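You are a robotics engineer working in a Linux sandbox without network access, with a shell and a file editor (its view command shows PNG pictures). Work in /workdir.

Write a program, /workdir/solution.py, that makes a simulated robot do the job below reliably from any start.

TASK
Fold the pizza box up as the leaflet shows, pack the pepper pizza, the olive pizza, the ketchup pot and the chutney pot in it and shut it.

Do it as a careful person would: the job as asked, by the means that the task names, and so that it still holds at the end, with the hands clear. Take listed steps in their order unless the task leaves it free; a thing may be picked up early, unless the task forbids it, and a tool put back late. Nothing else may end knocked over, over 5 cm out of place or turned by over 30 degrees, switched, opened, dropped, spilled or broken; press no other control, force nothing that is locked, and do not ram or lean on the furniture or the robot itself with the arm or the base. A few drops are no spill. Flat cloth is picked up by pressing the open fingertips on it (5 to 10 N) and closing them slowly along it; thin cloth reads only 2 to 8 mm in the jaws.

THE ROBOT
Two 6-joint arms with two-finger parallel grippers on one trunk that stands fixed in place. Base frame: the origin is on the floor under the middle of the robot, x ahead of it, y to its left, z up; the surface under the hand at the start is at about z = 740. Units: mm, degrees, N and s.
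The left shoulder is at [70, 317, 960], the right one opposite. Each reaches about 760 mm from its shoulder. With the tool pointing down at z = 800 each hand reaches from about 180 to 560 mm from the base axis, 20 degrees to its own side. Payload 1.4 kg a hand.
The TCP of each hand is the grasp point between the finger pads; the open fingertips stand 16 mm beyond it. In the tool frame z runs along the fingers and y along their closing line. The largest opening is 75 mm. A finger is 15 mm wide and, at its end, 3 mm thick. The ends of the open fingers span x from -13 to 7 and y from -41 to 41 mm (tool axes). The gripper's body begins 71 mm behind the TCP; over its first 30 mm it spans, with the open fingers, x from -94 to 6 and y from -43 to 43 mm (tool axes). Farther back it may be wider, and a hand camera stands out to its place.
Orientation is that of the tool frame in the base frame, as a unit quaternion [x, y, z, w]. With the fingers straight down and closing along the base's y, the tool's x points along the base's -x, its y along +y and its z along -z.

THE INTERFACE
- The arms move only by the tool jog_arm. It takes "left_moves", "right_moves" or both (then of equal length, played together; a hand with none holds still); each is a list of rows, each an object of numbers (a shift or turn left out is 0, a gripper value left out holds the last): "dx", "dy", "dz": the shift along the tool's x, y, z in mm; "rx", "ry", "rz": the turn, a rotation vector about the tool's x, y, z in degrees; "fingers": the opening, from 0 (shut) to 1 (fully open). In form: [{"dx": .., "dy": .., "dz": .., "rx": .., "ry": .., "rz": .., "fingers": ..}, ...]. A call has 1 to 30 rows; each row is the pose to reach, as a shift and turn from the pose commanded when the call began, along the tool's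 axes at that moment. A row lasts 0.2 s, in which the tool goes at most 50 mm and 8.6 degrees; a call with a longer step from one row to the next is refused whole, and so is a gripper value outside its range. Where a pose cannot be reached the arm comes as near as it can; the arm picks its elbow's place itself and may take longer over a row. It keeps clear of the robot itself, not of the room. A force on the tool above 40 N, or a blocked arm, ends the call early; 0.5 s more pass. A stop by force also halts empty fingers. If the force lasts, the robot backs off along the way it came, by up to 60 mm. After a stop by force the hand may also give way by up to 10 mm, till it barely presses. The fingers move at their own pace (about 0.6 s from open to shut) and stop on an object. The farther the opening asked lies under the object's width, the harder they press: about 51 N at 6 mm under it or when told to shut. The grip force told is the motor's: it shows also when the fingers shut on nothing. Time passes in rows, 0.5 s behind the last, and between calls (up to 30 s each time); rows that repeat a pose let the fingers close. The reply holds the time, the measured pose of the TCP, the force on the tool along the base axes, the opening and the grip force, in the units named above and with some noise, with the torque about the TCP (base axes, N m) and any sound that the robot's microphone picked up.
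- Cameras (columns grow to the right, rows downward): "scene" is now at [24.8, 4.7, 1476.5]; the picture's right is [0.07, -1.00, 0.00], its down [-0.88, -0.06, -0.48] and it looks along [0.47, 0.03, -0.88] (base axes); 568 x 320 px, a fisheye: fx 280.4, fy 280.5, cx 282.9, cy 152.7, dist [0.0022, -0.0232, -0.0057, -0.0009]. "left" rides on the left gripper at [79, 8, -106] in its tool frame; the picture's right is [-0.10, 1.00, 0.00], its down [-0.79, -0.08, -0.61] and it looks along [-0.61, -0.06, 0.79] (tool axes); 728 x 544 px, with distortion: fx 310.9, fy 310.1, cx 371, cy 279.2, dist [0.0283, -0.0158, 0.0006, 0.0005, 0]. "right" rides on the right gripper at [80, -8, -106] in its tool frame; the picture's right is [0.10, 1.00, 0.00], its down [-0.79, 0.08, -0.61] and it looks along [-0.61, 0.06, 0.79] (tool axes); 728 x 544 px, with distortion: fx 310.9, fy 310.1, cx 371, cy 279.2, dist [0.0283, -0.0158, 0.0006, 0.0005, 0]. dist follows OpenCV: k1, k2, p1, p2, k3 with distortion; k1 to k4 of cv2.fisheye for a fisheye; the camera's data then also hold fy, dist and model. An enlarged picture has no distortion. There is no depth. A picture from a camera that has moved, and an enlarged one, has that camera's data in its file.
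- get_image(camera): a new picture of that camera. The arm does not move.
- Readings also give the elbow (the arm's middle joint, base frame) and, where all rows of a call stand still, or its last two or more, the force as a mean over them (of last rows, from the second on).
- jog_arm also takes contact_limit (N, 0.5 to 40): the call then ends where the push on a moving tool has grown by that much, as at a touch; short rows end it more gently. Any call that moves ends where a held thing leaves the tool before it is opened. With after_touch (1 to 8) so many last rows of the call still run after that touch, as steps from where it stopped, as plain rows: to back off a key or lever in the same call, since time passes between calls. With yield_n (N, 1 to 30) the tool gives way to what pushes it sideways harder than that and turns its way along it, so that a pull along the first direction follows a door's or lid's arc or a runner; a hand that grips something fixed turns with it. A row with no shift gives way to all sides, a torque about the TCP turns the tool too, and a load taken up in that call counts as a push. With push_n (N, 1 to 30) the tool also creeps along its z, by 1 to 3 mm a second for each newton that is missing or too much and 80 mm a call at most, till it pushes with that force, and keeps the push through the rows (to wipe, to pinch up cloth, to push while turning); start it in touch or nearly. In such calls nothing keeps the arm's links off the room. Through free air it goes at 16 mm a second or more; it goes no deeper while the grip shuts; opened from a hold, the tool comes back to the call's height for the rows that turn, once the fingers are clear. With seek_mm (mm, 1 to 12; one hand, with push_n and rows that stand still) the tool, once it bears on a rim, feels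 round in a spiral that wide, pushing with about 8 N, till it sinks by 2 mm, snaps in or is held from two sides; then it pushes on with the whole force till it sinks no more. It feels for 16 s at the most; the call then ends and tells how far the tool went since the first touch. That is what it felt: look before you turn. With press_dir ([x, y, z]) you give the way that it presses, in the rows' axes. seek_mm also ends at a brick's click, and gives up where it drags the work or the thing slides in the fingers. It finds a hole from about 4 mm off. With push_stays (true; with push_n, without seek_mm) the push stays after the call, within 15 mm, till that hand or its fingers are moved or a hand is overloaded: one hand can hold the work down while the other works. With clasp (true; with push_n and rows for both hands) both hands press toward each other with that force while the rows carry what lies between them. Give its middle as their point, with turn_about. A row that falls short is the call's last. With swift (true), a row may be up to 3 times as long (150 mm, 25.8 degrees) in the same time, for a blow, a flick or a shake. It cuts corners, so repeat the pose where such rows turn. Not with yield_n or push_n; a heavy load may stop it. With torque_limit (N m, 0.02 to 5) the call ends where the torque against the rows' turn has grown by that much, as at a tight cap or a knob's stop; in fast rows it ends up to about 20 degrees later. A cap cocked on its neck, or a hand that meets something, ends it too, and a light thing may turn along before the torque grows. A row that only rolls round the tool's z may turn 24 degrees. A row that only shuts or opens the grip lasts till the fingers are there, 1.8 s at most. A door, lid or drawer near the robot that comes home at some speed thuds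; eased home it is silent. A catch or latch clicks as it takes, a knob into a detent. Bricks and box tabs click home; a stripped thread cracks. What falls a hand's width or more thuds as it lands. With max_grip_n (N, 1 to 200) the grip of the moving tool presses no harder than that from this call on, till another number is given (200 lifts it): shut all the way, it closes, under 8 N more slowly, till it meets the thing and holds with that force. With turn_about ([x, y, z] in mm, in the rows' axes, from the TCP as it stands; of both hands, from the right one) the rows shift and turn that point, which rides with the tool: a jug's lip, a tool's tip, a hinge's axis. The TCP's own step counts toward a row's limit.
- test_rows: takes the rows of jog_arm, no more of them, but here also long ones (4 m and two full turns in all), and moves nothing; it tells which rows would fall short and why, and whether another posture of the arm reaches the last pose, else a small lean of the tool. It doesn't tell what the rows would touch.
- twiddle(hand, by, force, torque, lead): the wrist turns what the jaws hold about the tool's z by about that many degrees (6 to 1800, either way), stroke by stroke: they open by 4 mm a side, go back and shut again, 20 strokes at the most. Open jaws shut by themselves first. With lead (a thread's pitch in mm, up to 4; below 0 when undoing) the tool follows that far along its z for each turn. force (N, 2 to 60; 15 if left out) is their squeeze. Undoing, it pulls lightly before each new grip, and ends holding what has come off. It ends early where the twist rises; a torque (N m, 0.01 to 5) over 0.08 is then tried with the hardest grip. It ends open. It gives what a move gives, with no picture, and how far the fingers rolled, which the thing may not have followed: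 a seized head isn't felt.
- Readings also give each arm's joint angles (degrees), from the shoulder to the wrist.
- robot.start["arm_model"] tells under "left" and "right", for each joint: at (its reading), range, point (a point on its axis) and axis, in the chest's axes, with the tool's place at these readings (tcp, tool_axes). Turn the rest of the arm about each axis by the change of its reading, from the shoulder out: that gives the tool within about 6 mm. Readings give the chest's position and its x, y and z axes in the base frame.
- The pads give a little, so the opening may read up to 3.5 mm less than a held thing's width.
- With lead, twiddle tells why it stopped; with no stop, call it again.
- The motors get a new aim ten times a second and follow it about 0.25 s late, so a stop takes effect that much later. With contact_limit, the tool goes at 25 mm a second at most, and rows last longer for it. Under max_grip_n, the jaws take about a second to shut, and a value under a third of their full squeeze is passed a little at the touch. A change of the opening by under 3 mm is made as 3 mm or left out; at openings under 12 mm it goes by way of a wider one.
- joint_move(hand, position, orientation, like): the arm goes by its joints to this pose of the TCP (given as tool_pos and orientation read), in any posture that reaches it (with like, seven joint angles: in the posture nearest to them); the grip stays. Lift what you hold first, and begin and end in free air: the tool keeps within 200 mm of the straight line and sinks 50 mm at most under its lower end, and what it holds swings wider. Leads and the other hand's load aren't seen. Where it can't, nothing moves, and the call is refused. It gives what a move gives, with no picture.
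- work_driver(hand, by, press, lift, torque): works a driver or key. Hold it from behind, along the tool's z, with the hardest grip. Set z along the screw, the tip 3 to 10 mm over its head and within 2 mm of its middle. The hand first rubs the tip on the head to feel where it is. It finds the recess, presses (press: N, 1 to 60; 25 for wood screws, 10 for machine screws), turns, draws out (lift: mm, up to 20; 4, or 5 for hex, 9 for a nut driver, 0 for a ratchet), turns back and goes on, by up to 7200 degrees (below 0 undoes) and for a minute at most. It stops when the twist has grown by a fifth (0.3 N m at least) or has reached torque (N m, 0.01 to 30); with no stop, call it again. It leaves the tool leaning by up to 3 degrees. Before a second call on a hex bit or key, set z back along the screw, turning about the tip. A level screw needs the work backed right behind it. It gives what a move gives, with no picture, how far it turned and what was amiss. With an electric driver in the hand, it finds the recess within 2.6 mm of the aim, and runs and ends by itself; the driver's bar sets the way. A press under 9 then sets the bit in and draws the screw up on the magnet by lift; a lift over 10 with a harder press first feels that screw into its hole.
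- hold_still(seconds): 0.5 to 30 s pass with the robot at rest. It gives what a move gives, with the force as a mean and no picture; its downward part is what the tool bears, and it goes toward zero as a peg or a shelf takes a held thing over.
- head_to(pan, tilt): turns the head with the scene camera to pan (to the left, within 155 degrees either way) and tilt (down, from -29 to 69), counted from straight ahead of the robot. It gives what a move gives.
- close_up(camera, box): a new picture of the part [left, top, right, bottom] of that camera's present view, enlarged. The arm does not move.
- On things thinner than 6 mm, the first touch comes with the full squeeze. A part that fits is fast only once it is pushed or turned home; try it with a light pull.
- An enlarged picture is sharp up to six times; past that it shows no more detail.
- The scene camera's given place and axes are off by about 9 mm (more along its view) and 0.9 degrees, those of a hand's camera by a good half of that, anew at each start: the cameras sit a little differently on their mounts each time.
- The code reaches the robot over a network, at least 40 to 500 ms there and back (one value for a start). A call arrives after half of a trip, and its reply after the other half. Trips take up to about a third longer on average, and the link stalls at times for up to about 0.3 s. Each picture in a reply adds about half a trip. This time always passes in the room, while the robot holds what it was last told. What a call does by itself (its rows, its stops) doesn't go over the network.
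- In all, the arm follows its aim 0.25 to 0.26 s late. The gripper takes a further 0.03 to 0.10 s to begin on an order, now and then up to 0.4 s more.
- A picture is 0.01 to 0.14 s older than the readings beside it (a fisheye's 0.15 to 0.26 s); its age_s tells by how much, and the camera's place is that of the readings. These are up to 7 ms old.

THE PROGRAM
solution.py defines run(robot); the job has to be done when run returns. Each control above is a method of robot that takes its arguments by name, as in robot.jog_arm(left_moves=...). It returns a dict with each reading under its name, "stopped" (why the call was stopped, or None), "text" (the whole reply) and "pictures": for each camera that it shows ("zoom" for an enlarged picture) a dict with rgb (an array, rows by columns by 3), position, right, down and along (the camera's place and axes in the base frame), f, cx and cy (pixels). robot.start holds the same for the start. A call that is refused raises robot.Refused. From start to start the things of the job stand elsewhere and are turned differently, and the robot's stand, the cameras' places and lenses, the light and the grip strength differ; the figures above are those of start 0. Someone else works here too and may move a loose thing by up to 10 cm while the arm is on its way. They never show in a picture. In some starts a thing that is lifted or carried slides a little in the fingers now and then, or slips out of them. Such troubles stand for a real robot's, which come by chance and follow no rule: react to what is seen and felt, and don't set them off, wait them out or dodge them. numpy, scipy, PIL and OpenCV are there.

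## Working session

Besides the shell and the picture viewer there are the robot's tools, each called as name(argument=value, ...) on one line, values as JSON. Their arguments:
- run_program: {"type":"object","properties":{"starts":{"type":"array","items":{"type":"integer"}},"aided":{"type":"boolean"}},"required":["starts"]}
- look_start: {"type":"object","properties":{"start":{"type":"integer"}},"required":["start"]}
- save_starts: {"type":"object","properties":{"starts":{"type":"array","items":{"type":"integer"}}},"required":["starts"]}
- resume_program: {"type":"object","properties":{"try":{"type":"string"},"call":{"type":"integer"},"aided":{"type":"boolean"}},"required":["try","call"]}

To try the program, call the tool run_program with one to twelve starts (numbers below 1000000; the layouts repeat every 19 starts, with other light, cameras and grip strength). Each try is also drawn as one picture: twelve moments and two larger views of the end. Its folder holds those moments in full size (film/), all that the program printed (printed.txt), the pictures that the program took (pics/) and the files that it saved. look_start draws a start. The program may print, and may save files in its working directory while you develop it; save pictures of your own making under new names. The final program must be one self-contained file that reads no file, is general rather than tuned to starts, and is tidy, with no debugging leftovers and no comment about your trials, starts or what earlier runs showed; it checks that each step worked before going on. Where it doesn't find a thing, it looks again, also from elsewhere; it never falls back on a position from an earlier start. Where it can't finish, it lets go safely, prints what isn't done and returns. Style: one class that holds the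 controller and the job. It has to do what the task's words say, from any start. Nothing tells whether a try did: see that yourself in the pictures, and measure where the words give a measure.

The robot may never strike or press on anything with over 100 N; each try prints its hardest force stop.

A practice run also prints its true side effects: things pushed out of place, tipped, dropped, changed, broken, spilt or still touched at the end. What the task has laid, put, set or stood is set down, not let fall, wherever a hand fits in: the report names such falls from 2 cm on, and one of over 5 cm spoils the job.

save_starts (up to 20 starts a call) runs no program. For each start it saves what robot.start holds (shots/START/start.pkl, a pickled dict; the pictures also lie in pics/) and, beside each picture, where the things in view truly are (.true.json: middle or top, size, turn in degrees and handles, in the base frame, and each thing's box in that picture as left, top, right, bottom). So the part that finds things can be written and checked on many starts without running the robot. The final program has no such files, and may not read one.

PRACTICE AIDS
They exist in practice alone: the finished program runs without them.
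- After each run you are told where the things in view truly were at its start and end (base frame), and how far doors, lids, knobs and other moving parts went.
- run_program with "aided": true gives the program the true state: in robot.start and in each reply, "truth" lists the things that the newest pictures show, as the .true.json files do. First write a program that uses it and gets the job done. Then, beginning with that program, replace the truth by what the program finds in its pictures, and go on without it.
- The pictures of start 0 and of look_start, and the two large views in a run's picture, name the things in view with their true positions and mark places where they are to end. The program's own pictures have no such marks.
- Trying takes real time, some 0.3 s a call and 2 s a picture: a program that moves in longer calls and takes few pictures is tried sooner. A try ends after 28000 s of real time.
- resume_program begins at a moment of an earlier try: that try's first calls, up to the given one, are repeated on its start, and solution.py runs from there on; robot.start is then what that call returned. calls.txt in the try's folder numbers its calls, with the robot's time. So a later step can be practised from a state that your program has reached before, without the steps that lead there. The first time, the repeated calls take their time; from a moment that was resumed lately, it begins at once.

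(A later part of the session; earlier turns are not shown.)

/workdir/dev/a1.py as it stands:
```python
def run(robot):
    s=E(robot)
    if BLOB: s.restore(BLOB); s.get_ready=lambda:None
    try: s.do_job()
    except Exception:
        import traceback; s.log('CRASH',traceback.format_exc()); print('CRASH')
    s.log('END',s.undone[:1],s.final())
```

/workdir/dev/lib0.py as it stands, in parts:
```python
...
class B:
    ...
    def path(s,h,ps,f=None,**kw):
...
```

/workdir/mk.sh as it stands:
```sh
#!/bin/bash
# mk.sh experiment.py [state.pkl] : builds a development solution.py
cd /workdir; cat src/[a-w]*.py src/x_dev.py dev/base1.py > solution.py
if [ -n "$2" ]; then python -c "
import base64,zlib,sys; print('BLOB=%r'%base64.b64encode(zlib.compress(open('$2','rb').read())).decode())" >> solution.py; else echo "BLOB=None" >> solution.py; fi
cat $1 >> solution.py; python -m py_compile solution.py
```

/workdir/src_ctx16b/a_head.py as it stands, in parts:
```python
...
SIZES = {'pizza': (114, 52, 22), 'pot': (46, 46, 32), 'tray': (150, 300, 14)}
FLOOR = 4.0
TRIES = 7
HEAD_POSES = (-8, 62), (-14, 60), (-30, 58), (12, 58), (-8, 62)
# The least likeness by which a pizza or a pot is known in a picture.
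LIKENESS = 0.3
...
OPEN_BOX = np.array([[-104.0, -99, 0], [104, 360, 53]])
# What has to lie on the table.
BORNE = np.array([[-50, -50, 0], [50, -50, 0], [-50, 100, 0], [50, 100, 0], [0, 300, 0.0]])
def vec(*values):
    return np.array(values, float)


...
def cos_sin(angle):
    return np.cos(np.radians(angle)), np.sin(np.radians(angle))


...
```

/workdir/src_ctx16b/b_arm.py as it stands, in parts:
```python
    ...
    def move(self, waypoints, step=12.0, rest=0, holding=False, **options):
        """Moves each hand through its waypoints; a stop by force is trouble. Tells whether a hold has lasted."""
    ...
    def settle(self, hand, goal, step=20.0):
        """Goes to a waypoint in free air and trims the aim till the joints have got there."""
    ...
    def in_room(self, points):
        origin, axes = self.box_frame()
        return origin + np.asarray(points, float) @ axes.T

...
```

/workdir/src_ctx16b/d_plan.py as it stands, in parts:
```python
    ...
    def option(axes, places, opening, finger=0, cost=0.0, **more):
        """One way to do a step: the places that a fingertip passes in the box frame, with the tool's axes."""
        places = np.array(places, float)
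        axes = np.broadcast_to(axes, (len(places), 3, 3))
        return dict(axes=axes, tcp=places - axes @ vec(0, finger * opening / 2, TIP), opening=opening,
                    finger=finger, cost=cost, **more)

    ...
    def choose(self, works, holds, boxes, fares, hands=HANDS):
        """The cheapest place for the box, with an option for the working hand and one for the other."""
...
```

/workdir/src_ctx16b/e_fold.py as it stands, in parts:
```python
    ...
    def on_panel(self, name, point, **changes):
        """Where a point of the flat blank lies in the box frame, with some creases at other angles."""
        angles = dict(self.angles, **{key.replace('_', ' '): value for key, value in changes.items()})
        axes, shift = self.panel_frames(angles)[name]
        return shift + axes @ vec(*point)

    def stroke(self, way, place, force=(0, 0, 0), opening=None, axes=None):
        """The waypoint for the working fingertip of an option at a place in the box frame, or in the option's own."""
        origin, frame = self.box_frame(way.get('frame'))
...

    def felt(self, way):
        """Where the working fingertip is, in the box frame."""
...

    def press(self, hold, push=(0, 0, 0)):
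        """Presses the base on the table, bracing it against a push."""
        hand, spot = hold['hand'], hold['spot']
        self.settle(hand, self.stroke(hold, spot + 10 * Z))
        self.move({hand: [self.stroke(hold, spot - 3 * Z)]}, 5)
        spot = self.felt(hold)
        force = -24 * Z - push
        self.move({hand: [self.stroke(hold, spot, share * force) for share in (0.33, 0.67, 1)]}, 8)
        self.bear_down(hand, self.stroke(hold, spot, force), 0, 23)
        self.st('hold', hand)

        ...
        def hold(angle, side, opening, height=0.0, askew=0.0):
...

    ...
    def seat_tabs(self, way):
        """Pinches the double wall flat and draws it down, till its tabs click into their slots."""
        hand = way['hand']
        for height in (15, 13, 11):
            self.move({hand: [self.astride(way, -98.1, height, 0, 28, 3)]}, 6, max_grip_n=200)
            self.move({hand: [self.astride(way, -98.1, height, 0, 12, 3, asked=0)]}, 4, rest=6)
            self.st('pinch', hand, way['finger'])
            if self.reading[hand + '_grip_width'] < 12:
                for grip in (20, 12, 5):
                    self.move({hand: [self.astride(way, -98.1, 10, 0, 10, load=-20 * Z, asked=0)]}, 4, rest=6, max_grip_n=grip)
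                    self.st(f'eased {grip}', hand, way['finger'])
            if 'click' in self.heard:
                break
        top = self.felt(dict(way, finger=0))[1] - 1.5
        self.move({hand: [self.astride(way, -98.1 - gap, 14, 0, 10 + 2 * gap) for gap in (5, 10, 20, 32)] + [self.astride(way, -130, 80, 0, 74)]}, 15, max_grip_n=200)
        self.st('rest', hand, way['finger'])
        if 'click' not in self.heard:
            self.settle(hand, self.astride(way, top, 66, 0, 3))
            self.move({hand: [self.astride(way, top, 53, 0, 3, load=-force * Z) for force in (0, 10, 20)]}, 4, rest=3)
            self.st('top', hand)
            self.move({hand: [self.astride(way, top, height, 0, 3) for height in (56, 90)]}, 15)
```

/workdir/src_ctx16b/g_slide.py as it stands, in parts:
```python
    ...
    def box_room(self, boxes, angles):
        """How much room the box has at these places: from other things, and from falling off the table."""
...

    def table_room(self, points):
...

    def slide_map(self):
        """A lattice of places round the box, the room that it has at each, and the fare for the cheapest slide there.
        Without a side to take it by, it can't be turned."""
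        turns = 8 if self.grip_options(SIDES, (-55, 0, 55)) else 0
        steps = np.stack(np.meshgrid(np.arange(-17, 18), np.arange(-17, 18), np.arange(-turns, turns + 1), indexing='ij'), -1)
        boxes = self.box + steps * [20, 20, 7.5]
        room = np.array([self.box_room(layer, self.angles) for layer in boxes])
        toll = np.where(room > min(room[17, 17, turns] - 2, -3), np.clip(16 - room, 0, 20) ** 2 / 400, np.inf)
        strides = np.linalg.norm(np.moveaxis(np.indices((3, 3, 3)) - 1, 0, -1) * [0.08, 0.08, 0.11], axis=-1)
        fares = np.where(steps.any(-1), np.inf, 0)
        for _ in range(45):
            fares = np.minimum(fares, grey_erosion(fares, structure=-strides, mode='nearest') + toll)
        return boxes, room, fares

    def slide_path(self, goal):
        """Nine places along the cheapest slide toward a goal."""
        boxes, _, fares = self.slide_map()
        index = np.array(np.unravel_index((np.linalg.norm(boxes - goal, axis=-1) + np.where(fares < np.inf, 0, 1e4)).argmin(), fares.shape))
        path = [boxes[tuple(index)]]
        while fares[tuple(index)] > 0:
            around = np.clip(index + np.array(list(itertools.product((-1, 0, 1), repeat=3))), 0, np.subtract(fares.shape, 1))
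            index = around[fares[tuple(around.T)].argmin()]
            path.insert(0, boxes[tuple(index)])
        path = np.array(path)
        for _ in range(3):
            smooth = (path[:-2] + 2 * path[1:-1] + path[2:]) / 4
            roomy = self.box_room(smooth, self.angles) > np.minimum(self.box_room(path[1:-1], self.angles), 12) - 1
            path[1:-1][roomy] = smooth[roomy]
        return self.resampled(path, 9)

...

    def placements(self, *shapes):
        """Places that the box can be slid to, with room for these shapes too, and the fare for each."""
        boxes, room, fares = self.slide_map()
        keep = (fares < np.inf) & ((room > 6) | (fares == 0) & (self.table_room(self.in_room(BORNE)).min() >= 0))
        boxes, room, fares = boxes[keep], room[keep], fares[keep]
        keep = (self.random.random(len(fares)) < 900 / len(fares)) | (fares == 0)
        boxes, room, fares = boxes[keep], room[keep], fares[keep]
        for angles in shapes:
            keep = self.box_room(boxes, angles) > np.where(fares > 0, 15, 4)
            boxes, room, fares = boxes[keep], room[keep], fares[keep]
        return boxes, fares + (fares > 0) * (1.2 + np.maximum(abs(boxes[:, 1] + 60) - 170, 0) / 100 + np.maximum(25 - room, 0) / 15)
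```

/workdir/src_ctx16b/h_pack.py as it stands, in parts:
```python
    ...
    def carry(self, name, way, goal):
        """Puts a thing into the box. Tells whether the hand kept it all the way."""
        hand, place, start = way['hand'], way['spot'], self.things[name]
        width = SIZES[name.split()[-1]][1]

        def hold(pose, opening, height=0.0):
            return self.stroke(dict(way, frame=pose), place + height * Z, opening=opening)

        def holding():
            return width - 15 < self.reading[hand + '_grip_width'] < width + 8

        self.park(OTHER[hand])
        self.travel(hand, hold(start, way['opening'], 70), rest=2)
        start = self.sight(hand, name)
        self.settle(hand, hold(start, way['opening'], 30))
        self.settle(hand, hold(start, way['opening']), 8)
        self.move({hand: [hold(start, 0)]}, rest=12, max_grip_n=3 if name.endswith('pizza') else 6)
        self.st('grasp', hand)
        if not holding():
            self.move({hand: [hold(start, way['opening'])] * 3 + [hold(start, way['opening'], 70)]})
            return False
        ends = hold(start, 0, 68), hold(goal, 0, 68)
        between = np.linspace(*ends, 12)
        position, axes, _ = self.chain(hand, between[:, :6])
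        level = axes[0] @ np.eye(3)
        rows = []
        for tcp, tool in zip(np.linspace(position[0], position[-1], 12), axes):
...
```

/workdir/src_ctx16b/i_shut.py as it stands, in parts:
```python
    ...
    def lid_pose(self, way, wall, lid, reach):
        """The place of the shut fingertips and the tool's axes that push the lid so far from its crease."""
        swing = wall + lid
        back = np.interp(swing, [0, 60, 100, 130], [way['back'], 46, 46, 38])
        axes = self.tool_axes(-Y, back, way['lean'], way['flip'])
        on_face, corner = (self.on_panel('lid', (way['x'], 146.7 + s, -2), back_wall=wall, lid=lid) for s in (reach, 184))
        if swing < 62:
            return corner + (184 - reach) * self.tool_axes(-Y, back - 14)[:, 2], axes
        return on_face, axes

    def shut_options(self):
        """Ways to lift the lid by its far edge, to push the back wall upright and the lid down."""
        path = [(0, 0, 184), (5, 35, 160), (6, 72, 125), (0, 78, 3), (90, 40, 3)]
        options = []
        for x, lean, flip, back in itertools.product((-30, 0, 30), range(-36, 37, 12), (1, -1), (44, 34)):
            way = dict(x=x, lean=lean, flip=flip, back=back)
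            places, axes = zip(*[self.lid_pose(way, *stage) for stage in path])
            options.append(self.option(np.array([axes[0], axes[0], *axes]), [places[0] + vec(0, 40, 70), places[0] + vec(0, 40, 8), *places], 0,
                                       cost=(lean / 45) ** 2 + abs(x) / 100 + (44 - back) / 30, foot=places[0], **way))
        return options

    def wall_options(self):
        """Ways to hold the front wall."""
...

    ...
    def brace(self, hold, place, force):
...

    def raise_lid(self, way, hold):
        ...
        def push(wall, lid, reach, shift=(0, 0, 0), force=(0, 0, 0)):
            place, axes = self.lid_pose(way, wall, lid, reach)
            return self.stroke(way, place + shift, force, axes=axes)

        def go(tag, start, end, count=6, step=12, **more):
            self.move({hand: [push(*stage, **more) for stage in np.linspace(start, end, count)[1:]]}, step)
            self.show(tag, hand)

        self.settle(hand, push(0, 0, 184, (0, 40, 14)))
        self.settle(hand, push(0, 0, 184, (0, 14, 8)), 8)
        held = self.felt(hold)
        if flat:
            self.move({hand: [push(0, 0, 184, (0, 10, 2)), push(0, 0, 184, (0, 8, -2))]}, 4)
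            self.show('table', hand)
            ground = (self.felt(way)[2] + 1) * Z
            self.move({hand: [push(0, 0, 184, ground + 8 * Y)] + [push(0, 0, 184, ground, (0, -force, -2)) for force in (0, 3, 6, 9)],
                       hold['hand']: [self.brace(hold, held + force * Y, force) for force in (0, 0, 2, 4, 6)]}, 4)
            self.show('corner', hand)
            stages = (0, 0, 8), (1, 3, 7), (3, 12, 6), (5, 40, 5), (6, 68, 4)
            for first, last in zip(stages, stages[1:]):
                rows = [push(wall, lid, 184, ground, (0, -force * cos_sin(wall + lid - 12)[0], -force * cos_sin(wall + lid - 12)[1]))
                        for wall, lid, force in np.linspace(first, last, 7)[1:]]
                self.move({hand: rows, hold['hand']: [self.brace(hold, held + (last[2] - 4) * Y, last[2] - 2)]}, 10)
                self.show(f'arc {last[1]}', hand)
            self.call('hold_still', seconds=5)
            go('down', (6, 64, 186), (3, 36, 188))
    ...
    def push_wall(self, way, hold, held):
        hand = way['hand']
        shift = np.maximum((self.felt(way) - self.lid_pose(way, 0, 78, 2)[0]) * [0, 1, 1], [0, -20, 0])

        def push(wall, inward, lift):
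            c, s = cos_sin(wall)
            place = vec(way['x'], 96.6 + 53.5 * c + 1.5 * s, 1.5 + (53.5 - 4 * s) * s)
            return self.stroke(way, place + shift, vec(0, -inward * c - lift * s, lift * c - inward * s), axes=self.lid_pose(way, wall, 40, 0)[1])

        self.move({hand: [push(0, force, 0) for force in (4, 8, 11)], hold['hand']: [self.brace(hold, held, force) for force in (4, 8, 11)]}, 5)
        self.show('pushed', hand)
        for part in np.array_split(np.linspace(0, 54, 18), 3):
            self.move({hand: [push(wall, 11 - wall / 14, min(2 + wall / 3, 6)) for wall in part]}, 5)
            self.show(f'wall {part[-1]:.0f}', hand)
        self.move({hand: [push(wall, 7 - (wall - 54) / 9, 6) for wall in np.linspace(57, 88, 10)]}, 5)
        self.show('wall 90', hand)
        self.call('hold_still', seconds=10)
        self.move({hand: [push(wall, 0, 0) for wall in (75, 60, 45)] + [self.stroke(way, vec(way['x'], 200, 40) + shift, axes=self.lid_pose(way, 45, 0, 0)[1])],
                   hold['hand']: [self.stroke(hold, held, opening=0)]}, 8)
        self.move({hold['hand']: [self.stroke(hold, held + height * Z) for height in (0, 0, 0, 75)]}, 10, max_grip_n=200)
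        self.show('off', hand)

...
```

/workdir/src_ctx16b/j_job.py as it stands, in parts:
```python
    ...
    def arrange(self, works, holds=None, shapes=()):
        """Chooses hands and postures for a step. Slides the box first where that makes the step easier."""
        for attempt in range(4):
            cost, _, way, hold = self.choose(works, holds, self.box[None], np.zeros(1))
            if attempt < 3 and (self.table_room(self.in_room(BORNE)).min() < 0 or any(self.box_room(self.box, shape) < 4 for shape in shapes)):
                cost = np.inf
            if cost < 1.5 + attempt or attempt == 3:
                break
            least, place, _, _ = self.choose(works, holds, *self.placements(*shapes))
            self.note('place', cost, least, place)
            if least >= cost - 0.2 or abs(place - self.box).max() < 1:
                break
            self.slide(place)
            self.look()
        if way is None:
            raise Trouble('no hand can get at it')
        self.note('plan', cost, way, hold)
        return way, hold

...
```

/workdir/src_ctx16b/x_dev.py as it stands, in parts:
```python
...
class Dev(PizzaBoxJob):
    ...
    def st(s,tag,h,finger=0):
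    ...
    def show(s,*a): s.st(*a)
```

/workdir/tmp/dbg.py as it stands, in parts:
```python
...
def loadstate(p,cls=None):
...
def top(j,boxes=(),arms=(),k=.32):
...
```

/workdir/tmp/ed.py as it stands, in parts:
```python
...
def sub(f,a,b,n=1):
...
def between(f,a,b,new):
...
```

```bash
cd /workdir; cat > tmp/q2.py <<'E'
import sys,time,glob; sys.path.insert(0,'/workdir/tmp')
from dbg import *
def first(run,pat): return sorted(glob.glob(f'runs/{run}/state_*{pat}*'),key=lambda p:int(p.split('state_')[1].split('_')[0]))[0]
ims=[]
for s in (68,50,66):
    j=loadstate(first(f'085_start{s}','put_the_tray') if glob.glob(f'runs/085_start{s}/state_*put_the_tray*') else first(f'085_start{s}','chutney'))
    print(s,j.box,j.things['tray'],j.home); B0,F0=j.placements(); print(len(B0))
    ims.append(top(j,k=.5)[100:470,170:680])
cv2.imwrite('tmp/t.png',np.hstack(ims))
E
python tmp/q2.py; ls runs/085_start68/state*; tmp/g 085_start68 0 2000 '\] (place|slide|packing|tray [a-z]+ the)' 170 | cut -c1-150 | tail -22
```

```text
68 [408.34 -32.3  153.03] [633.  203.  121.8] [633.  205.  120.9]
51
50 [383.83   9.75 161.79] [657.   51.   34.2] [653.   49.   34.2]
79
66 [420.21  -6.67 150.41] [668.  126.   54.9] [668.  126.   55.8]
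700
runs/085_start68/state_1000_raise_the_back_wall.pkl
runs/085_start68/state_1003_raise_the_back_wall.pkl
runs/085_start68/state_1006_raise_the_back_wall.pkl
runs/085_start68/state_1009_raise_the_back_wall.pkl
runs/085_start68/state_103_fold_the_left_side.pkl
runs/085_start68/state_182_fold_the_right_side.pkl
runs/085_start68/state_208_turn_in_the_left_front_ear.pkl
runs/085_start68/state_251_turn_in_the_left_front_ear.pkl
runs/085_start68/state_276_turn_in_the_right_front_ear.pkl
runs/085_start68/state_364_lock_the_front_wall.pkl
runs/085_start68/state_390_turn_in_the_left_back_ear.pkl
runs/085_start68/state_40_find_the_blank.pkl
runs/085_start68/state_435_turn_in_the_left_back_ear.pkl
runs/085_start68/state_478_turn_in_the_right_back_ear.pkl
runs/085_start68/state_582_fold_the_flap.pkl
runs/085_start68/state_690_fold_the_left_wing.pkl
runs/085_start68/state_830_fold_the_right_wing.pkl
runs/085_start68/state_854_fold_the_right_wing.pkl
runs/085_start68/state_912_pack_the_pepper_pizza.pkl
runs/085_start68/state_932_pack_the_olive_pizza.pkl
runs/085_start68/state_949_pack_the_ketchup_pot.pkl
runs/085_start68/state_974_pack_the_chutney_pot.pkl
runs/085_start68/state_988_put_the_tray_back.pkl
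runs/085_start68/state_991_raise_the_back_wall.pkl
runs/085_start68/state_994_raise_the_back_wall.pkl
runs/085_start68/state_997_raise_the_back_wall.pkl
276 place lock the front wall 4.64 3.57 [372 -99.2 142.8] box [372 -99.2 127.8]
276 slide lock the front wall 0.0 8 l{'spot': [102.1, -55.0, 30.9], 'side': 'right'} box [372 -99.2 127.8]
364 place turn in the left back ear 2.99 2.99 [369.2 -102.8 142.3] box [369.2 -102.8 142.3]
390 place turn in the left back ear inf 2.73 [409.5 -43.4 112.5] box [369.5 -103.4 142.5]
390 slide turn in the left back ear 0.0 8 l{'spot': [101.6, -55.0, 30.9], 'side': 'right'} box [369.5 -103.4 142.5]
435 place turn in the right back ear inf 3.58 [458.1 -7 121.5] box [418.1 -47 114.1]
435 slide turn in the right back ear 0.0 8 l{'spot': [101.6, -55.0, 30.9], 'side': 'right'} box [418.1 -47 114.1]
478 place fold the flap inf 2.23 [358.2 48.9 159.5] box [458.2 -11.1 122 ]
478 slide fold the flap 0.0 8 l{'spot': [101.6, -55.0, 30.9], 'side': 'right'} box [458.2 -11.1 122 ]
690 place fold the right wing inf 6.72 [478.7 -20.2 137.5] box [358.7 39.8 160 ]
690 slide fold the right wing 0.0 8 l{'spot': [101.6, -55.0, 30.9], 'side': 'right'} box [358.7 39.8 160 ]
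854 packing pack the pepper pizza inf 6.76 [404.4 -31.6 152.6] [545 235 145.9] box [484.3 -11.6 137.6]
854 slide pack the pepper pizza 0.0 8 l{'spot': [101.6, -55.0, 30.9], 'side': 'right'} box [484.3 -11.6 137.6]
870 tray pack the pepper pizza 0.0 l{'spot': [45.0, 148.0, 6.0]} box [408.1 -32.7 153.1]
974 tray put the tray back 0.0 l{'spot': [45.0, 148.0, 6.0]} box [408.3 -32.3 153 ]
988 place raise the back wall inf inf [408.3 -32.3 153 ] box [408.3 -32.3 153 ]
991 place raise the back wall inf inf [408.3 -32.3 153 ] box [408.3 -32.3 153 ]
994 place raise the back wall inf inf [408.3 -32.3 153 ] box [408.3 -32.3 153 ]
997 place raise the back wall inf inf [408.3 -32.3 153 ] box [408.3 -32.3 153 ]
1000 place raise the back wall inf inf [408.3 -32.3 153 ] box [408.3 -32.3 153 ]
1003 place raise the back wall inf inf [408.3 -32.3 153 ] box [408.3 -32.3 153 ]
1006 place raise the back wall inf inf [408.4 -32.3 153 ] box [408.4 -32.3 153 ]
```

View /workdir/tmp/t.png

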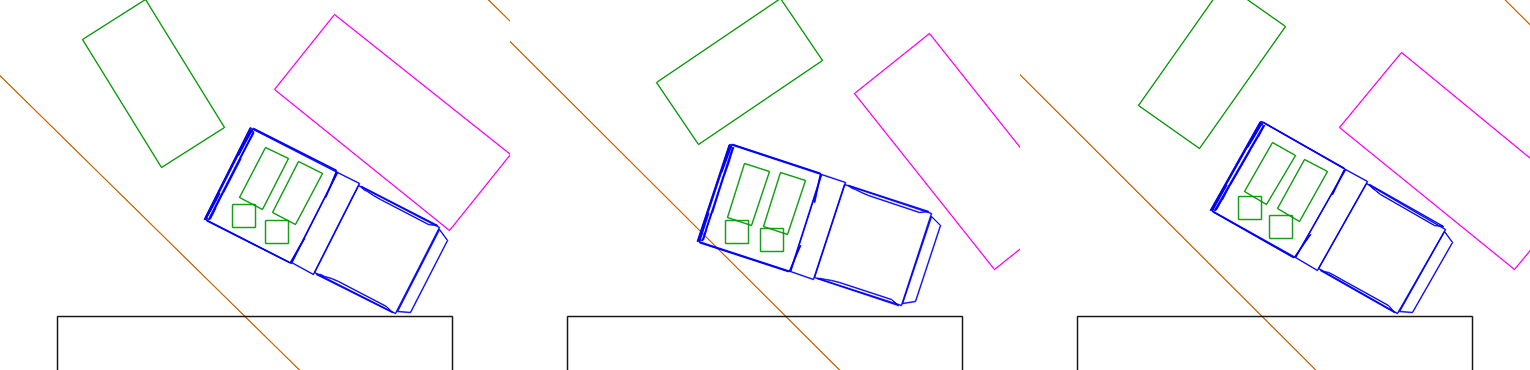

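```bash
cd /workdir; cat > tmp/q3.py <<'E'
import sys,time,glob; sys.path.insert(0,'/workdir/tmp')
from dbg import *
def first(run,pat):
    g=glob.glob(f'runs/{run}/state_*{pat}*'); return sorted(g,key=lambda p:int(p.split('state_')[1].split('_')[0]))[0] if g else None
def opts(j,xs,backs,app):
    path = [(0, 0, 184), (5, 35, 160), (6, 72, 125), (0, 78, 3), (90, 40, 3)]
    options = []
    for x, lean, flip, back in itertools.product(xs, range(-36, 37, 12), (1, -1), backs):
        way = dict(x=x, lean=lean, flip=flip, back=back)
        places, axes = zip(*[j.lid_pose(dict(way,x=x if st[2]>150 else np.clip(x,-30,30)), *st) for st in path])
        options.append(j.option(np.array([axes[0], axes[0], *axes]), [places[0] + app[0], places[0] + app[1], *places], 0,
                                   cost=(lean / 45) ** 2 + abs(x) / 100 + ((44 - back) / 18)**2, foot=places[0], **way))
    return options
A0=(vec(0,40,70),vec(0,40,8)); A1=(vec(0,32,60),vec(0,22,10))
for run in ['085_start68','085_start50','085_start53','085_start66','085_start73','085_start70','082_start42','082_start41','082_start44','082_start52']:
    p=first(run,'put_the_tray') or first(run,'chutney')
    if not p: continue
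    j=loadstate(p); j.shunned=[]; shapes=[{**j.angles,'lid':a} for a in (15,30,50,75)]
    P=j.placements(*shapes); H=j.wall_options(); out=[]
    for xs,backs,app in [((-30,0,30),(44,34),A0),((-30,0,30),(44,34),A1),((-65,-30,0,30,65),(44,34),A1),((-30,0,30),(44,34,24),A1),((-65,-30,0,30,65),(44,34,24),A1)]:
        c,b,w,h=j.choose(opts(j,xs,backs,app),H,*P); out.append(f"{c:.1f}"+(f"({w['x']},{w['lean']},{w['back']})" if w else ''))
    print(run,len(P[0]),*out,b,flush=True)
E
python tmp/q3.py
```

```text
085_start68 14 inf 8.4(-30,-24,34) 6.8(-65,-12,34) 5.1(-30,-12,24) 5.1(-30,-12,24) [348.34  67.7  175.53]
085_start50 20 4.5(0,-36,34) 3.6(0,-24,34) 3.6(0,-24,34) 3.6(0,-24,34) 3.6(0,-24,34) [383.83  49.75 176.79]
085_start53 33 4.8(0,-36,34) 3.2(0,-24,34) 3.2(0,-24,34) 3.2(0,-24,34) 3.2(0,-24,34) [417.6   63.52 172.97]
085_start66 34 3.6(-30,-24,34) 3.3(-30,-12,34) 3.3(-30,-12,34) 3.3(-30,-12,34) 3.3(-30,-12,34) [360.21  93.33 172.91]
085_start73 75 3.0(-30,-12,34) 2.9(-30,-24,34) 2.9(-30,-24,34) 2.9(-30,-24,34) 2.9(-30,-24,34) [335.65 -23.58 177.86]
085_start70 35 0.5(0,12,44) 0.5(0,12,44) 0.5(0,12,44) 0.5(0,12,44) 0.5(0,12,44) [370.41 -61.07 160.44]
082_start42 20 7.6(-30,-36,34) 4.9(-30,-24,34) 4.9(-30,-24,34) 1.9(-30,-12,24) 1.9(-30,-12,24) [324.42 -19.19 176.03]
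082_start41 16 3.1(0,-12,34) 2.2(0,-12,34) 2.2(0,-12,34) 2.2(0,-12,34) 2.2(0,-12,34) [410.6  123.34 171.35]
082_start44 707 0.0(0,0,44) 0.0(0,0,44) 0.0(0,0,44) 0.0(0,0,44) 0.0(0,0,44) [376.59 -97.7  165.67]
082_start52 778 0.0(0,0,44) 0.0(0,0,44) 0.0(0,0,44) 0.0(0,0,44) 0.0(0,0,44) [359.63 -51.71 170.17]
```

```bash
cd /workdir; cat tmp/ed.py
cat > tmp/p18a.py <<'E'
from ed import *
# stepwise touch
sub('e_','''    def press(self, hold, push=(0, 0, 0)):
        """Presses the base on the table, bracing it against a push."""
        hand, spot = hold['hand'], hold['spot']
        self.settle(hand, self.stroke(hold, spot + 10 * Z))
        self.move({hand: [self.stroke(hold, spot - 3 * Z)]}, 5)
        spot = self.felt(hold)
        force = -24 * Z - push
        self.move({hand: [self.stroke(hold, spot, share * force) for share in (0.33, 0.67, 1)]}, 8)
''','''    def touch_down(self, way, rows):
        """Goes down row by row till the fingertip bears on something. Gives its place and the force on it."""
        hand = way['hand']
        for row in rows:
            self.move({hand: [row]}, 5)
            if self.force(hand)[2] > 10:
                break
        return self.felt(way), max(self.force(hand)[2], 0)

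    def press(self, hold, push=(0, 0, 0)):
        """Presses the base on the table, bracing it against a push."""
        hand, spot = hold['hand'], hold['spot']
        self.settle(hand, self.stroke(hold, spot + 10 * Z))
        spot, borne = self.touch_down(hold, [self.stroke(hold, spot + height * Z) for height in (1, -3)])
        force = -(24 - borne / 2) * Z - push
        self.move({hand: [self.stroke(hold, spot, share * force) for share in (0.33, 0.67, 1)]}, 8)
''')
sub('i_','''        on_face, corner = (self.on_panel('lid', (way['x'], 146.7 + s, -2), back_wall=wall, lid=lid) for s in (reach, 184))
''','''        x = np.interp(reach, [60, 150], [np.clip(way['x'], -30, 30), way['x']])
        on_face, corner = (self.on_panel('lid', (x, 146.7 + s, -2), back_wall=wall, lid=lid) for s in (reach, 184))
''')
sub('i_','''itertools.product((-30, 0, 30), range(-36, 37, 12), (1, -1), (44, 34)):''','''itertools.product(range(-60, 61, 30), range(-36, 37, 12), (1, -1), (44, 34, 24)):''')
sub('i_','''[places[0] + vec(0, 40, 70), places[0] + vec(0, 40, 8), *places], 0,
                                       cost=(lean / 45) ** 2 + abs(x) / 100 + (44 - back) / 30, foot=places[0], **way))''',
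'''[places[0] + vec(0, 34, 60), places[0] + vec(0, 23, 14), *places], 0,
                                       cost=(lean / 45) ** 2 + (x / 55) ** 2 + ((44 - back) / 15) ** 2, foot=places[0], **way))''')
sub('i_','''        self.settle(hand, push(0, 0, 184, (0, 40, 14)))
        self.settle(hand, push(0, 0, 184, (0, 14, 8)), 8)
        held = self.felt(hold)
        if flat:
            self.move({hand: [push(0, 0, 184, (0, 10, 2)), push(0, 0, 184, (0, 8, -2))]}, 4)
            self.show('table', hand)
            ground = (self.felt(way)[2] + 1) * Z
            self.move({hand: [push(0, 0, 184, ground + 8 * Y)] + [push(0, 0, 184, ground, (0, -force, -2)) for force in (0, 3, 6, 9)],
                       hold['hand']: [self.brace(hold, held + force * Y, force) for force in (0, 0, 2, 4, 6)]}, 4)
''','''        low = 8 * abs(cos_sin(way['lean'])[1])
        self.move({hand: [push(0, 0, 184, (0, 33, 36))]})
        self.settle(hand, push(0, 0, 184, (0, 18, 9 + low)), 8)
        held = self.felt(hold)
        if flat:
            place, borne = self.touch_down(way, [push(0, 0, 184, (0, 13, height)) for height in np.arange(4 + low, -3, -2)])
            self.show('table', hand)
            ground = (place[2] + 1.5 + borne / 11) * Z
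            self.move({hand: [push(0, 0, 184, ground + (0, off, 2)) for off in (13, 5)] + [push(0, 0, 184, ground, (0, -force, -2)) for force in (0, 3, 6, 9)],
                       hold['hand']: [self.brace(hold, held + force * Y, force) for force in (0, 0, 0, 2, 4, 6)]}, 4)
''')
sub('i_','''        hand = way['hand']
        shift = np.maximum(''','''        hand, x = way['hand'], np.clip(way['x'], -30, 30)
        shift = np.maximum(''')
sub('i_','''place = vec(way['x'], 96.6 + 53.5''','''place = vec(x, 96.6 + 53.5''')
sub('i_','''vec(way['x'], 200, 40) + shift''','''vec(x, 200, 40) + shift''')
# finer places
sub('g_','''        boxes, room, fares = self.slide_map()
        keep = (fares < np.inf) & ((room > 6) | (fares == 0) & (self.table_room(self.in_room(BORNE)).min() >= 0))
        boxes, room, fares = boxes[keep], room[keep], fares[keep]
        keep = (self.random.random(len(fares)) < 900 / len(fares)) | (fares == 0)
        boxes, room, fares = boxes[keep], room[keep], fares[keep]
        for angles in shapes:
''','''        boxes, room, fares = self.slide_map()
        reached = np.flatnonzero((fares > 0) & (fares < np.inf) & (room > 2))
        picks = self.random.choice(reached, min(1000, 12 * len(reached)))
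        scatter = self.random.uniform(-0.5, 0.5, (len(picks), 3)) * LATTICE * (np.array(fares.shape) > 1)
        boxes, fares = np.vstack([self.box, boxes.reshape(-1, 3)[picks] + scatter]), np.r_[0, fares.ravel()[picks]]
        room = self.box_room(boxes, self.angles)
        keep = (room > 6) | (fares == 0) & (self.table_room(self.in_room(BORNE)).min() >= 0)
        boxes, room, fares = boxes[keep], room[keep], fares[keep]
        for angles in shapes:
''')
sub('g_','''boxes = self.box + steps * [20, 20, 7.5]''','''boxes = self.box + steps * LATTICE''')
sub('g_','''        path = np.array(path)
''','''        path = np.array(path + path[-1:] * (len(path) == 1))
        path[-1] += np.clip(goal - path[-1], -LATTICE / 2, LATTICE / 2)
''')
sub('g_','''        index = np.array(np.unravel_index((np.linalg.norm(boxes - goal, axis=-1)''','''        index = np.array(np.unravel_index((np.linalg.norm((boxes - goal) / LATTICE, axis=-1)''')
sub('a_','''# What has to lie on the table.''','''# The steps in x, y and turn by which slides of the box are planned.
LATTICE = np.array([20, 20, 7.5])
# What has to lie on the table.''')
# grip
sub('h_','''        self.move({hand: [hold(start, 0)]}, rest=12, max_grip_n=3 if name.endswith('pizza') else 6)
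        self.st('grasp', hand)
''','''        for limit in np.arange(4) * 0.8 + least:
            self.move({hand: [hold(start, 0)]}, rest=12 if limit == least else 5, max_grip_n=limit)
            self.st('grasp', hand)
            if self.reading[hand + '_gripper_force'] > least + 0.2:
                break
''')
sub('h_','''        width = SIZES[name.split()[-1]][1]
''','''        width, least = SIZES[name.split()[-1]][1], GRIPS[name.split()[-1]]
''')
sub('a_','''FLOOR = 4.0
''','''FLOOR = 4.0
# The least force by which a thing is held: a pizza keeps a dent from 7 N on.
GRIPS = {'pizza': 3.2, 'pot': 6.0}
''')
E
cd tmp && python p18a.py && cd .. && ./mk.sh dev/a1.py && cat > tmp/q4.py <<'E'
import sys,time,glob; sys.path.insert(0,'/workdir/tmp')
from dbg import *
def first(run,pat):
    g=glob.glob(f'runs/{run}/state_*{pat}*'); return sorted(g,key=lambda p:int(p.split('state_')[1].split('_')[0]))[0] if g else None
for run in ['085_start68','085_start50','085_start53','085_start66','085_start73','082_start42','082_start44']:
    p=first(run,'put_the_tray') or first(run,'chutney')
    j=loadstate(p); j.shunned=[]; shapes=[{**j.angles,'lid':a} for a in (15,30,50,75)]
    t=time.time(); P=j.placements(*shapes); t1=time.time(); c,b,w,h=j.choose(j.shut_options(),j.wall_options(),*P)
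    print(run,p.split('/')[-1],len(P[0]),round(c,1),w and (w['x'],w['lean'],w['back']),b,j.slide_path(b)[[0,4,8]].tolist() and j.slide_path(b)[-1],round(t1-t,1),round(time.time()-t1,1),flush=True)
E
python tmp/q4.py
```

```text
import os; os.chdir('/workdir')
def sub(f,a,b,n=1):
    f=f if '/' in f else [os.path.join('src',x) for x in sorted(os.listdir('src')) if x.startswith(f)][0]
    s=open(f).read(); assert s.count(a)>=1 and (n==0 or s.count(a)==n),(f,s.count(a),a); open(f,'w').write(s.replace(a,b))
def between(f,a,b,new):
    f=f if '/' in f else [os.path.join('src',x) for x in sorted(os.listdir('src')) if x.startswith(f)][0]
    s=open(f).read(); i=s.index(a); j=s.index(b,i+1) if b else len(s); open(f,'w').write(s[:i]+new+s[j:])
085_start68 state_988_put_the_tray_back.pkl 14 5.1 (-30, -12, 24) [337.7   60.62 176.04] [337.7   60.62 176.04] 1.1 2.3
085_start50 state_905_put_the_tray_back.pkl 22 3.8 (-30, -24, 34) [379.38  39.11 171.01] [379.38  39.11 171.01] 0.8 2.5
085_start53 state_921_put_the_tray_back.pkl 34 4.0 (-30, -36, 34) [393.02  49.98 173.51] [393.02  49.98 173.51] 1.1 3.1
085_start66 state_952_put_the_tray_back.pkl 25 3.2 (0, -12, 34) [375.03 104.14 175.08] [375.03 104.14 175.08] 0.9 2.5
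085_start73 state_923_put_the_tray_back.pkl 98 2.9 (-30, -24, 34) [331.1  -29.65 177.8 ] [331.1  -29.65 177.8 ] 0.8 2.8
082_start42 state_804_put_the_tray_back.pkl 31 2.4 (-30, -12, 24) [324.42 -19.19 176.03] [324.42 -19.19 176.03] 0.9 2.4
082_start44 state_920_pack_the_chutney_pot.pkl 689 0.0 (0, 0, 44) [376.59 -97.7  165.67] [376.59 -97.7  165.67] 1.7 9.5
```

```bash
cd /workdir; cat > tmp/p18b.py <<'E'
from ed import *
between('g_','''        room = self.box_room(boxes, self.angles)
        keep''','''        return boxes, fares + (fares > 0)''','''        room = np.min([self.box_room(boxes, self.angles)] + [self.box_room(boxes, angles) - 3 for angles in shapes], 0)
        keep = np.r_[self.stands_well(shapes), room[1:] > 6]
        boxes, room, fares = boxes[keep], room[keep], fares[keep]
''')
sub('g_','''    def placements(self''','''    def stands_well(self, shapes):
        """Whether the table bears the box where it is, with room for these shapes."""
        return self.table_room(self.in_room(BORNE)).min() >= 0 and all(self.box_room(self.box, angles) > 4 for angles in shapes)

    def placements(self''')
sub('j_','''            if attempt < 3 and (self.table_room(self.in_room(BORNE)).min() < 0 or any(self.box_room(self.box, shape) < 4 for shape in shapes)):''','''            if attempt < 3 and not self.stands_well(shapes):''')
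E
cd tmp && python p18b.py && cd .. && ./mk.sh dev/a1.py && python tmp/q4.py; (python tmp/fake.py 5 > tmp/f5.txt 2>&1; tail -5 tmp/f5.txt | cut -c1-200)
```

```text
085_start68 state_988_put_the_tray_back.pkl 39 5.1 (0, 0, 24) [346.14  83.48 176.31] [346.14  83.48 176.31] 1.0 2.3
085_start50 state_905_put_the_tray_back.pkl 41 4.0 (-30, -24, 34) [379.38  39.11 171.01] [379.38  39.11 171.01] 0.8 2.3
085_start53 state_921_put_the_tray_back.pkl 56 4.0 (0, -36, 34) [410.65  72.35 176.64] [410.65  72.35 176.64] 1.0 2.9
085_start66 state_952_put_the_tray_back.pkl 48 3.2 (0, -12, 34) [375.03 104.14 175.08] [375.03 104.14 175.08] 0.9 2.5
085_start73 state_923_put_the_tray_back.pkl 143 2.9 (-30, -24, 34) [331.1  -29.65 177.8 ] [331.1  -29.65 177.8 ] 0.9 3.0
082_start42 state_804_put_the_tray_back.pkl 45 2.4 (-30, -12, 24) [324.42 -19.19 176.03] [324.42 -19.19 176.03] 0.8 2.4
082_start44 state_920_pack_the_chutney_pot.pkl 778 0.0 (0, 0, 44) [376.59 -97.7  165.67] [376.59 -97.7  165.67] 1.6 9.1
== 5
5 0.0r 1.02l 0.19l 0.04l 0.0r 1.76r 0.82r 0.75r 1.07l 1.37l 1.11l 3.1r 1.09r 1.79l 0.0r 0.11r 0.48r 0.82l 0.82l 0.82l 0.82l 0.82l 0.82l 0.82l cpu 85
[845 1335s] END ['pack the pepper pizza']  box[396. -22. 149
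```

```bash
cd /workdir; cat tmp/fake.py | cut -c1-220; ls -t tmp/*.txt log.txt 2>/dev/null | head -3; cat tmp/f5.txt | cut -c1-200 | head
```

```text
"""kinematic stand-in for the robot: catches code errors and planning failures. Layouts with survey pictures only."""
import sys,pickle,json,numpy as np,importlib.util,os,glob
from util import load
from scipy.spatial.transform import Rotation as Rot
sp=importlib.util.spec_from_file_location('sol','/workdir/solution.py'); sol=importlib.util.module_from_spec(sp); sp.loader.exec_module(sol)
class Fake:
    Refused=Exception
    def __init__(s,st):
        s.d=[d for d in sorted(glob.glob('/workdir/runs/07[12]_start*')) if int(d.split('start')[1])%19==st][0]
        s.start=pickle.load(open(f'/workdir/shots/{st}/start.pkl','rb')); s.start['truth']=json.load(open(f'/workdir/shots/{st}/pics/000_scene.true.json'))['things']
        s.r={k:v for k,v in s.start.items() if k not in('pictures','truth')}; s.r['stopped']=None
        s.p={h:(np.array(s.r[h+'_tool_pos']),Rot.from_quat(s.r[h+'_orientation']).as_matrix()) for h in('left','right')}
    def jog_arm(s,left_moves=None,right_moves=None,**kw):
        s.g=kw.get('max_grip_n',getattr(s,'g',0)); s.r=dict(s.r); s.r['heard']='click' if kw.get('max_grip_n')==5 else ''
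        for h,m in(('left',left_moves),('right',right_moves)):
            if not m: continue
            assert len(m)<=30; p0,R0=s.p[h]; lp,lR=p0,R0
            for r in m:
                p=p0+R0@[r['dx'],r['dy'],r['dz']]; R=R0@Rot.from_rotvec([r['rx'],r['ry'],r['rz']],degrees=True).as_matrix()
                assert np.linalg.norm(p-lp)<50 and np.degrees(Rot.from_matrix(lR.T@R).magnitude())<8.6; lp,lR=p,R
            s.p[h]=p,R; s.r[h+'_tool_pos']=p.tolist(); s.r[h+'_orientation']=Rot.from_matrix(R).as_quat().tolist(); s.r[h+'_gripper_force']=10*(m[-1]['fingers']<.99); s.r[h+'_grip_width']=m[-1]['fingers']*75 or (48 if s.
        s.r['time_s']+=.7+.2*n; return s.r
    def get_image(s,camera): return {'pictures':dict(s.start['pictures'],scene=load(sorted(glob.glob(s.d+'/pics/*_scene.png'))[1]))}
    def close_up(s,**k): return {'pictures':{'zoom':load(s.d+'/pics/014_zoom.png' if '064' in s.d else sorted(glob.glob(s.d+'/pics/*_zoom.png'))[0])}}
    def joint_move(s,hand,position,orientation,**k): s.p[hand]=np.array(position),Rot.from_quat(orientation).as_matrix(); return s.r
    def head_to(s,**k): return s.r
    def hold_still(s,**k): return s.r
def cal(s):
    f=s.find_blank(); s.box=s.tbox(); s.box[2]%=360; o,a=s.box_frame(); s.mounts['scene']=np.r_[o+a@f[1]-f[0]['given'][0],sol.turn_vector(a@f[2]@f[0]['given'][1].T)]; s.survey(); s.zero=(s.box,s.box)
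    for n in sol.PLACES: s.things[n]=s.mapped(n)
if __name__=='__main__':
    sol.E.calibrate=cal; sol.E.save=lambda s,t,f=sol.E.save:f(s,t.split('_',1)[-1]); sol.E.st=lambda *a:0
    for st in sys.argv[1:]:
        os.makedirs(f'/workdir/tmp/fk/{st}',exist_ok=True); os.chdir(f'/workdir/tmp/fk/{st}'); os.system('rm -f *.pkl')
        f=Fake(int(st))
        if sol.BLOB:
            import zlib,base64; d=pickle.loads(zlib.decompress(base64.b64decode(sol.BLOB))); f.r=dict(d['reading']); f.p=dict(d['aim'])
        print('==',st,flush=True); so=sys.stdout; sys.stdout=open("out.txt","w"); sol.run(f); sys.stdout=so; os.system("grep -c '] slide' log.txt | tr '\\n' ' '; grep '] plan' log.txt | sed -E 's/.*plan [a-z ]+ ([0-9.inf
tmp/f5.txt
tmp/f10.txt
tmp/f2.txt
== 5
5 0.0r 1.02l 0.19l 0.04l 0.0r 1.76r 0.82r 0.75r 1.07l 1.37l 1.11l 3.1r 1.09r 1.79l 0.0r 0.11r 0.48r 0.82l 0.82l 0.82l 0.82l 0.82l 0.82l 0.82l cpu 85
[845 1335s] END ['pack the pepper pizza']  box[396. -22. 149
```

```bash
cd /workdir; grep -o "(48 if s.g[^)]*)[^)]*)" tmp/fake.py; sed -i -E 's/\(48 if s\.g in ?\([0-9, ]+\)/(48 if 2<s.g<9 and s.g!=5/' tmp/fake.py; grep -o "(48 if.\{40\}" tmp/fake.py; python tmp/fake.py 5 2>&1 | tail -3 | cut -c1-200
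```

```text
(48 if s.g in(3,6) else 2.5)
== 5
6 0.0r 1.02l 0.19l 0.04l 0.0r 1.76r 0.82r 0.75r 1.07l 1.37l 1.11l 3.1r 1.09r 1.79l 0.0r 0.11r 0.48r 0.82l 0.28l 0.0l 0.18l 0.11r 0.11r 0.11r 0.11r 1.09l cpu 101
[1040 1698s] END ['shut the lid']  box[396. -22. 149.]
```

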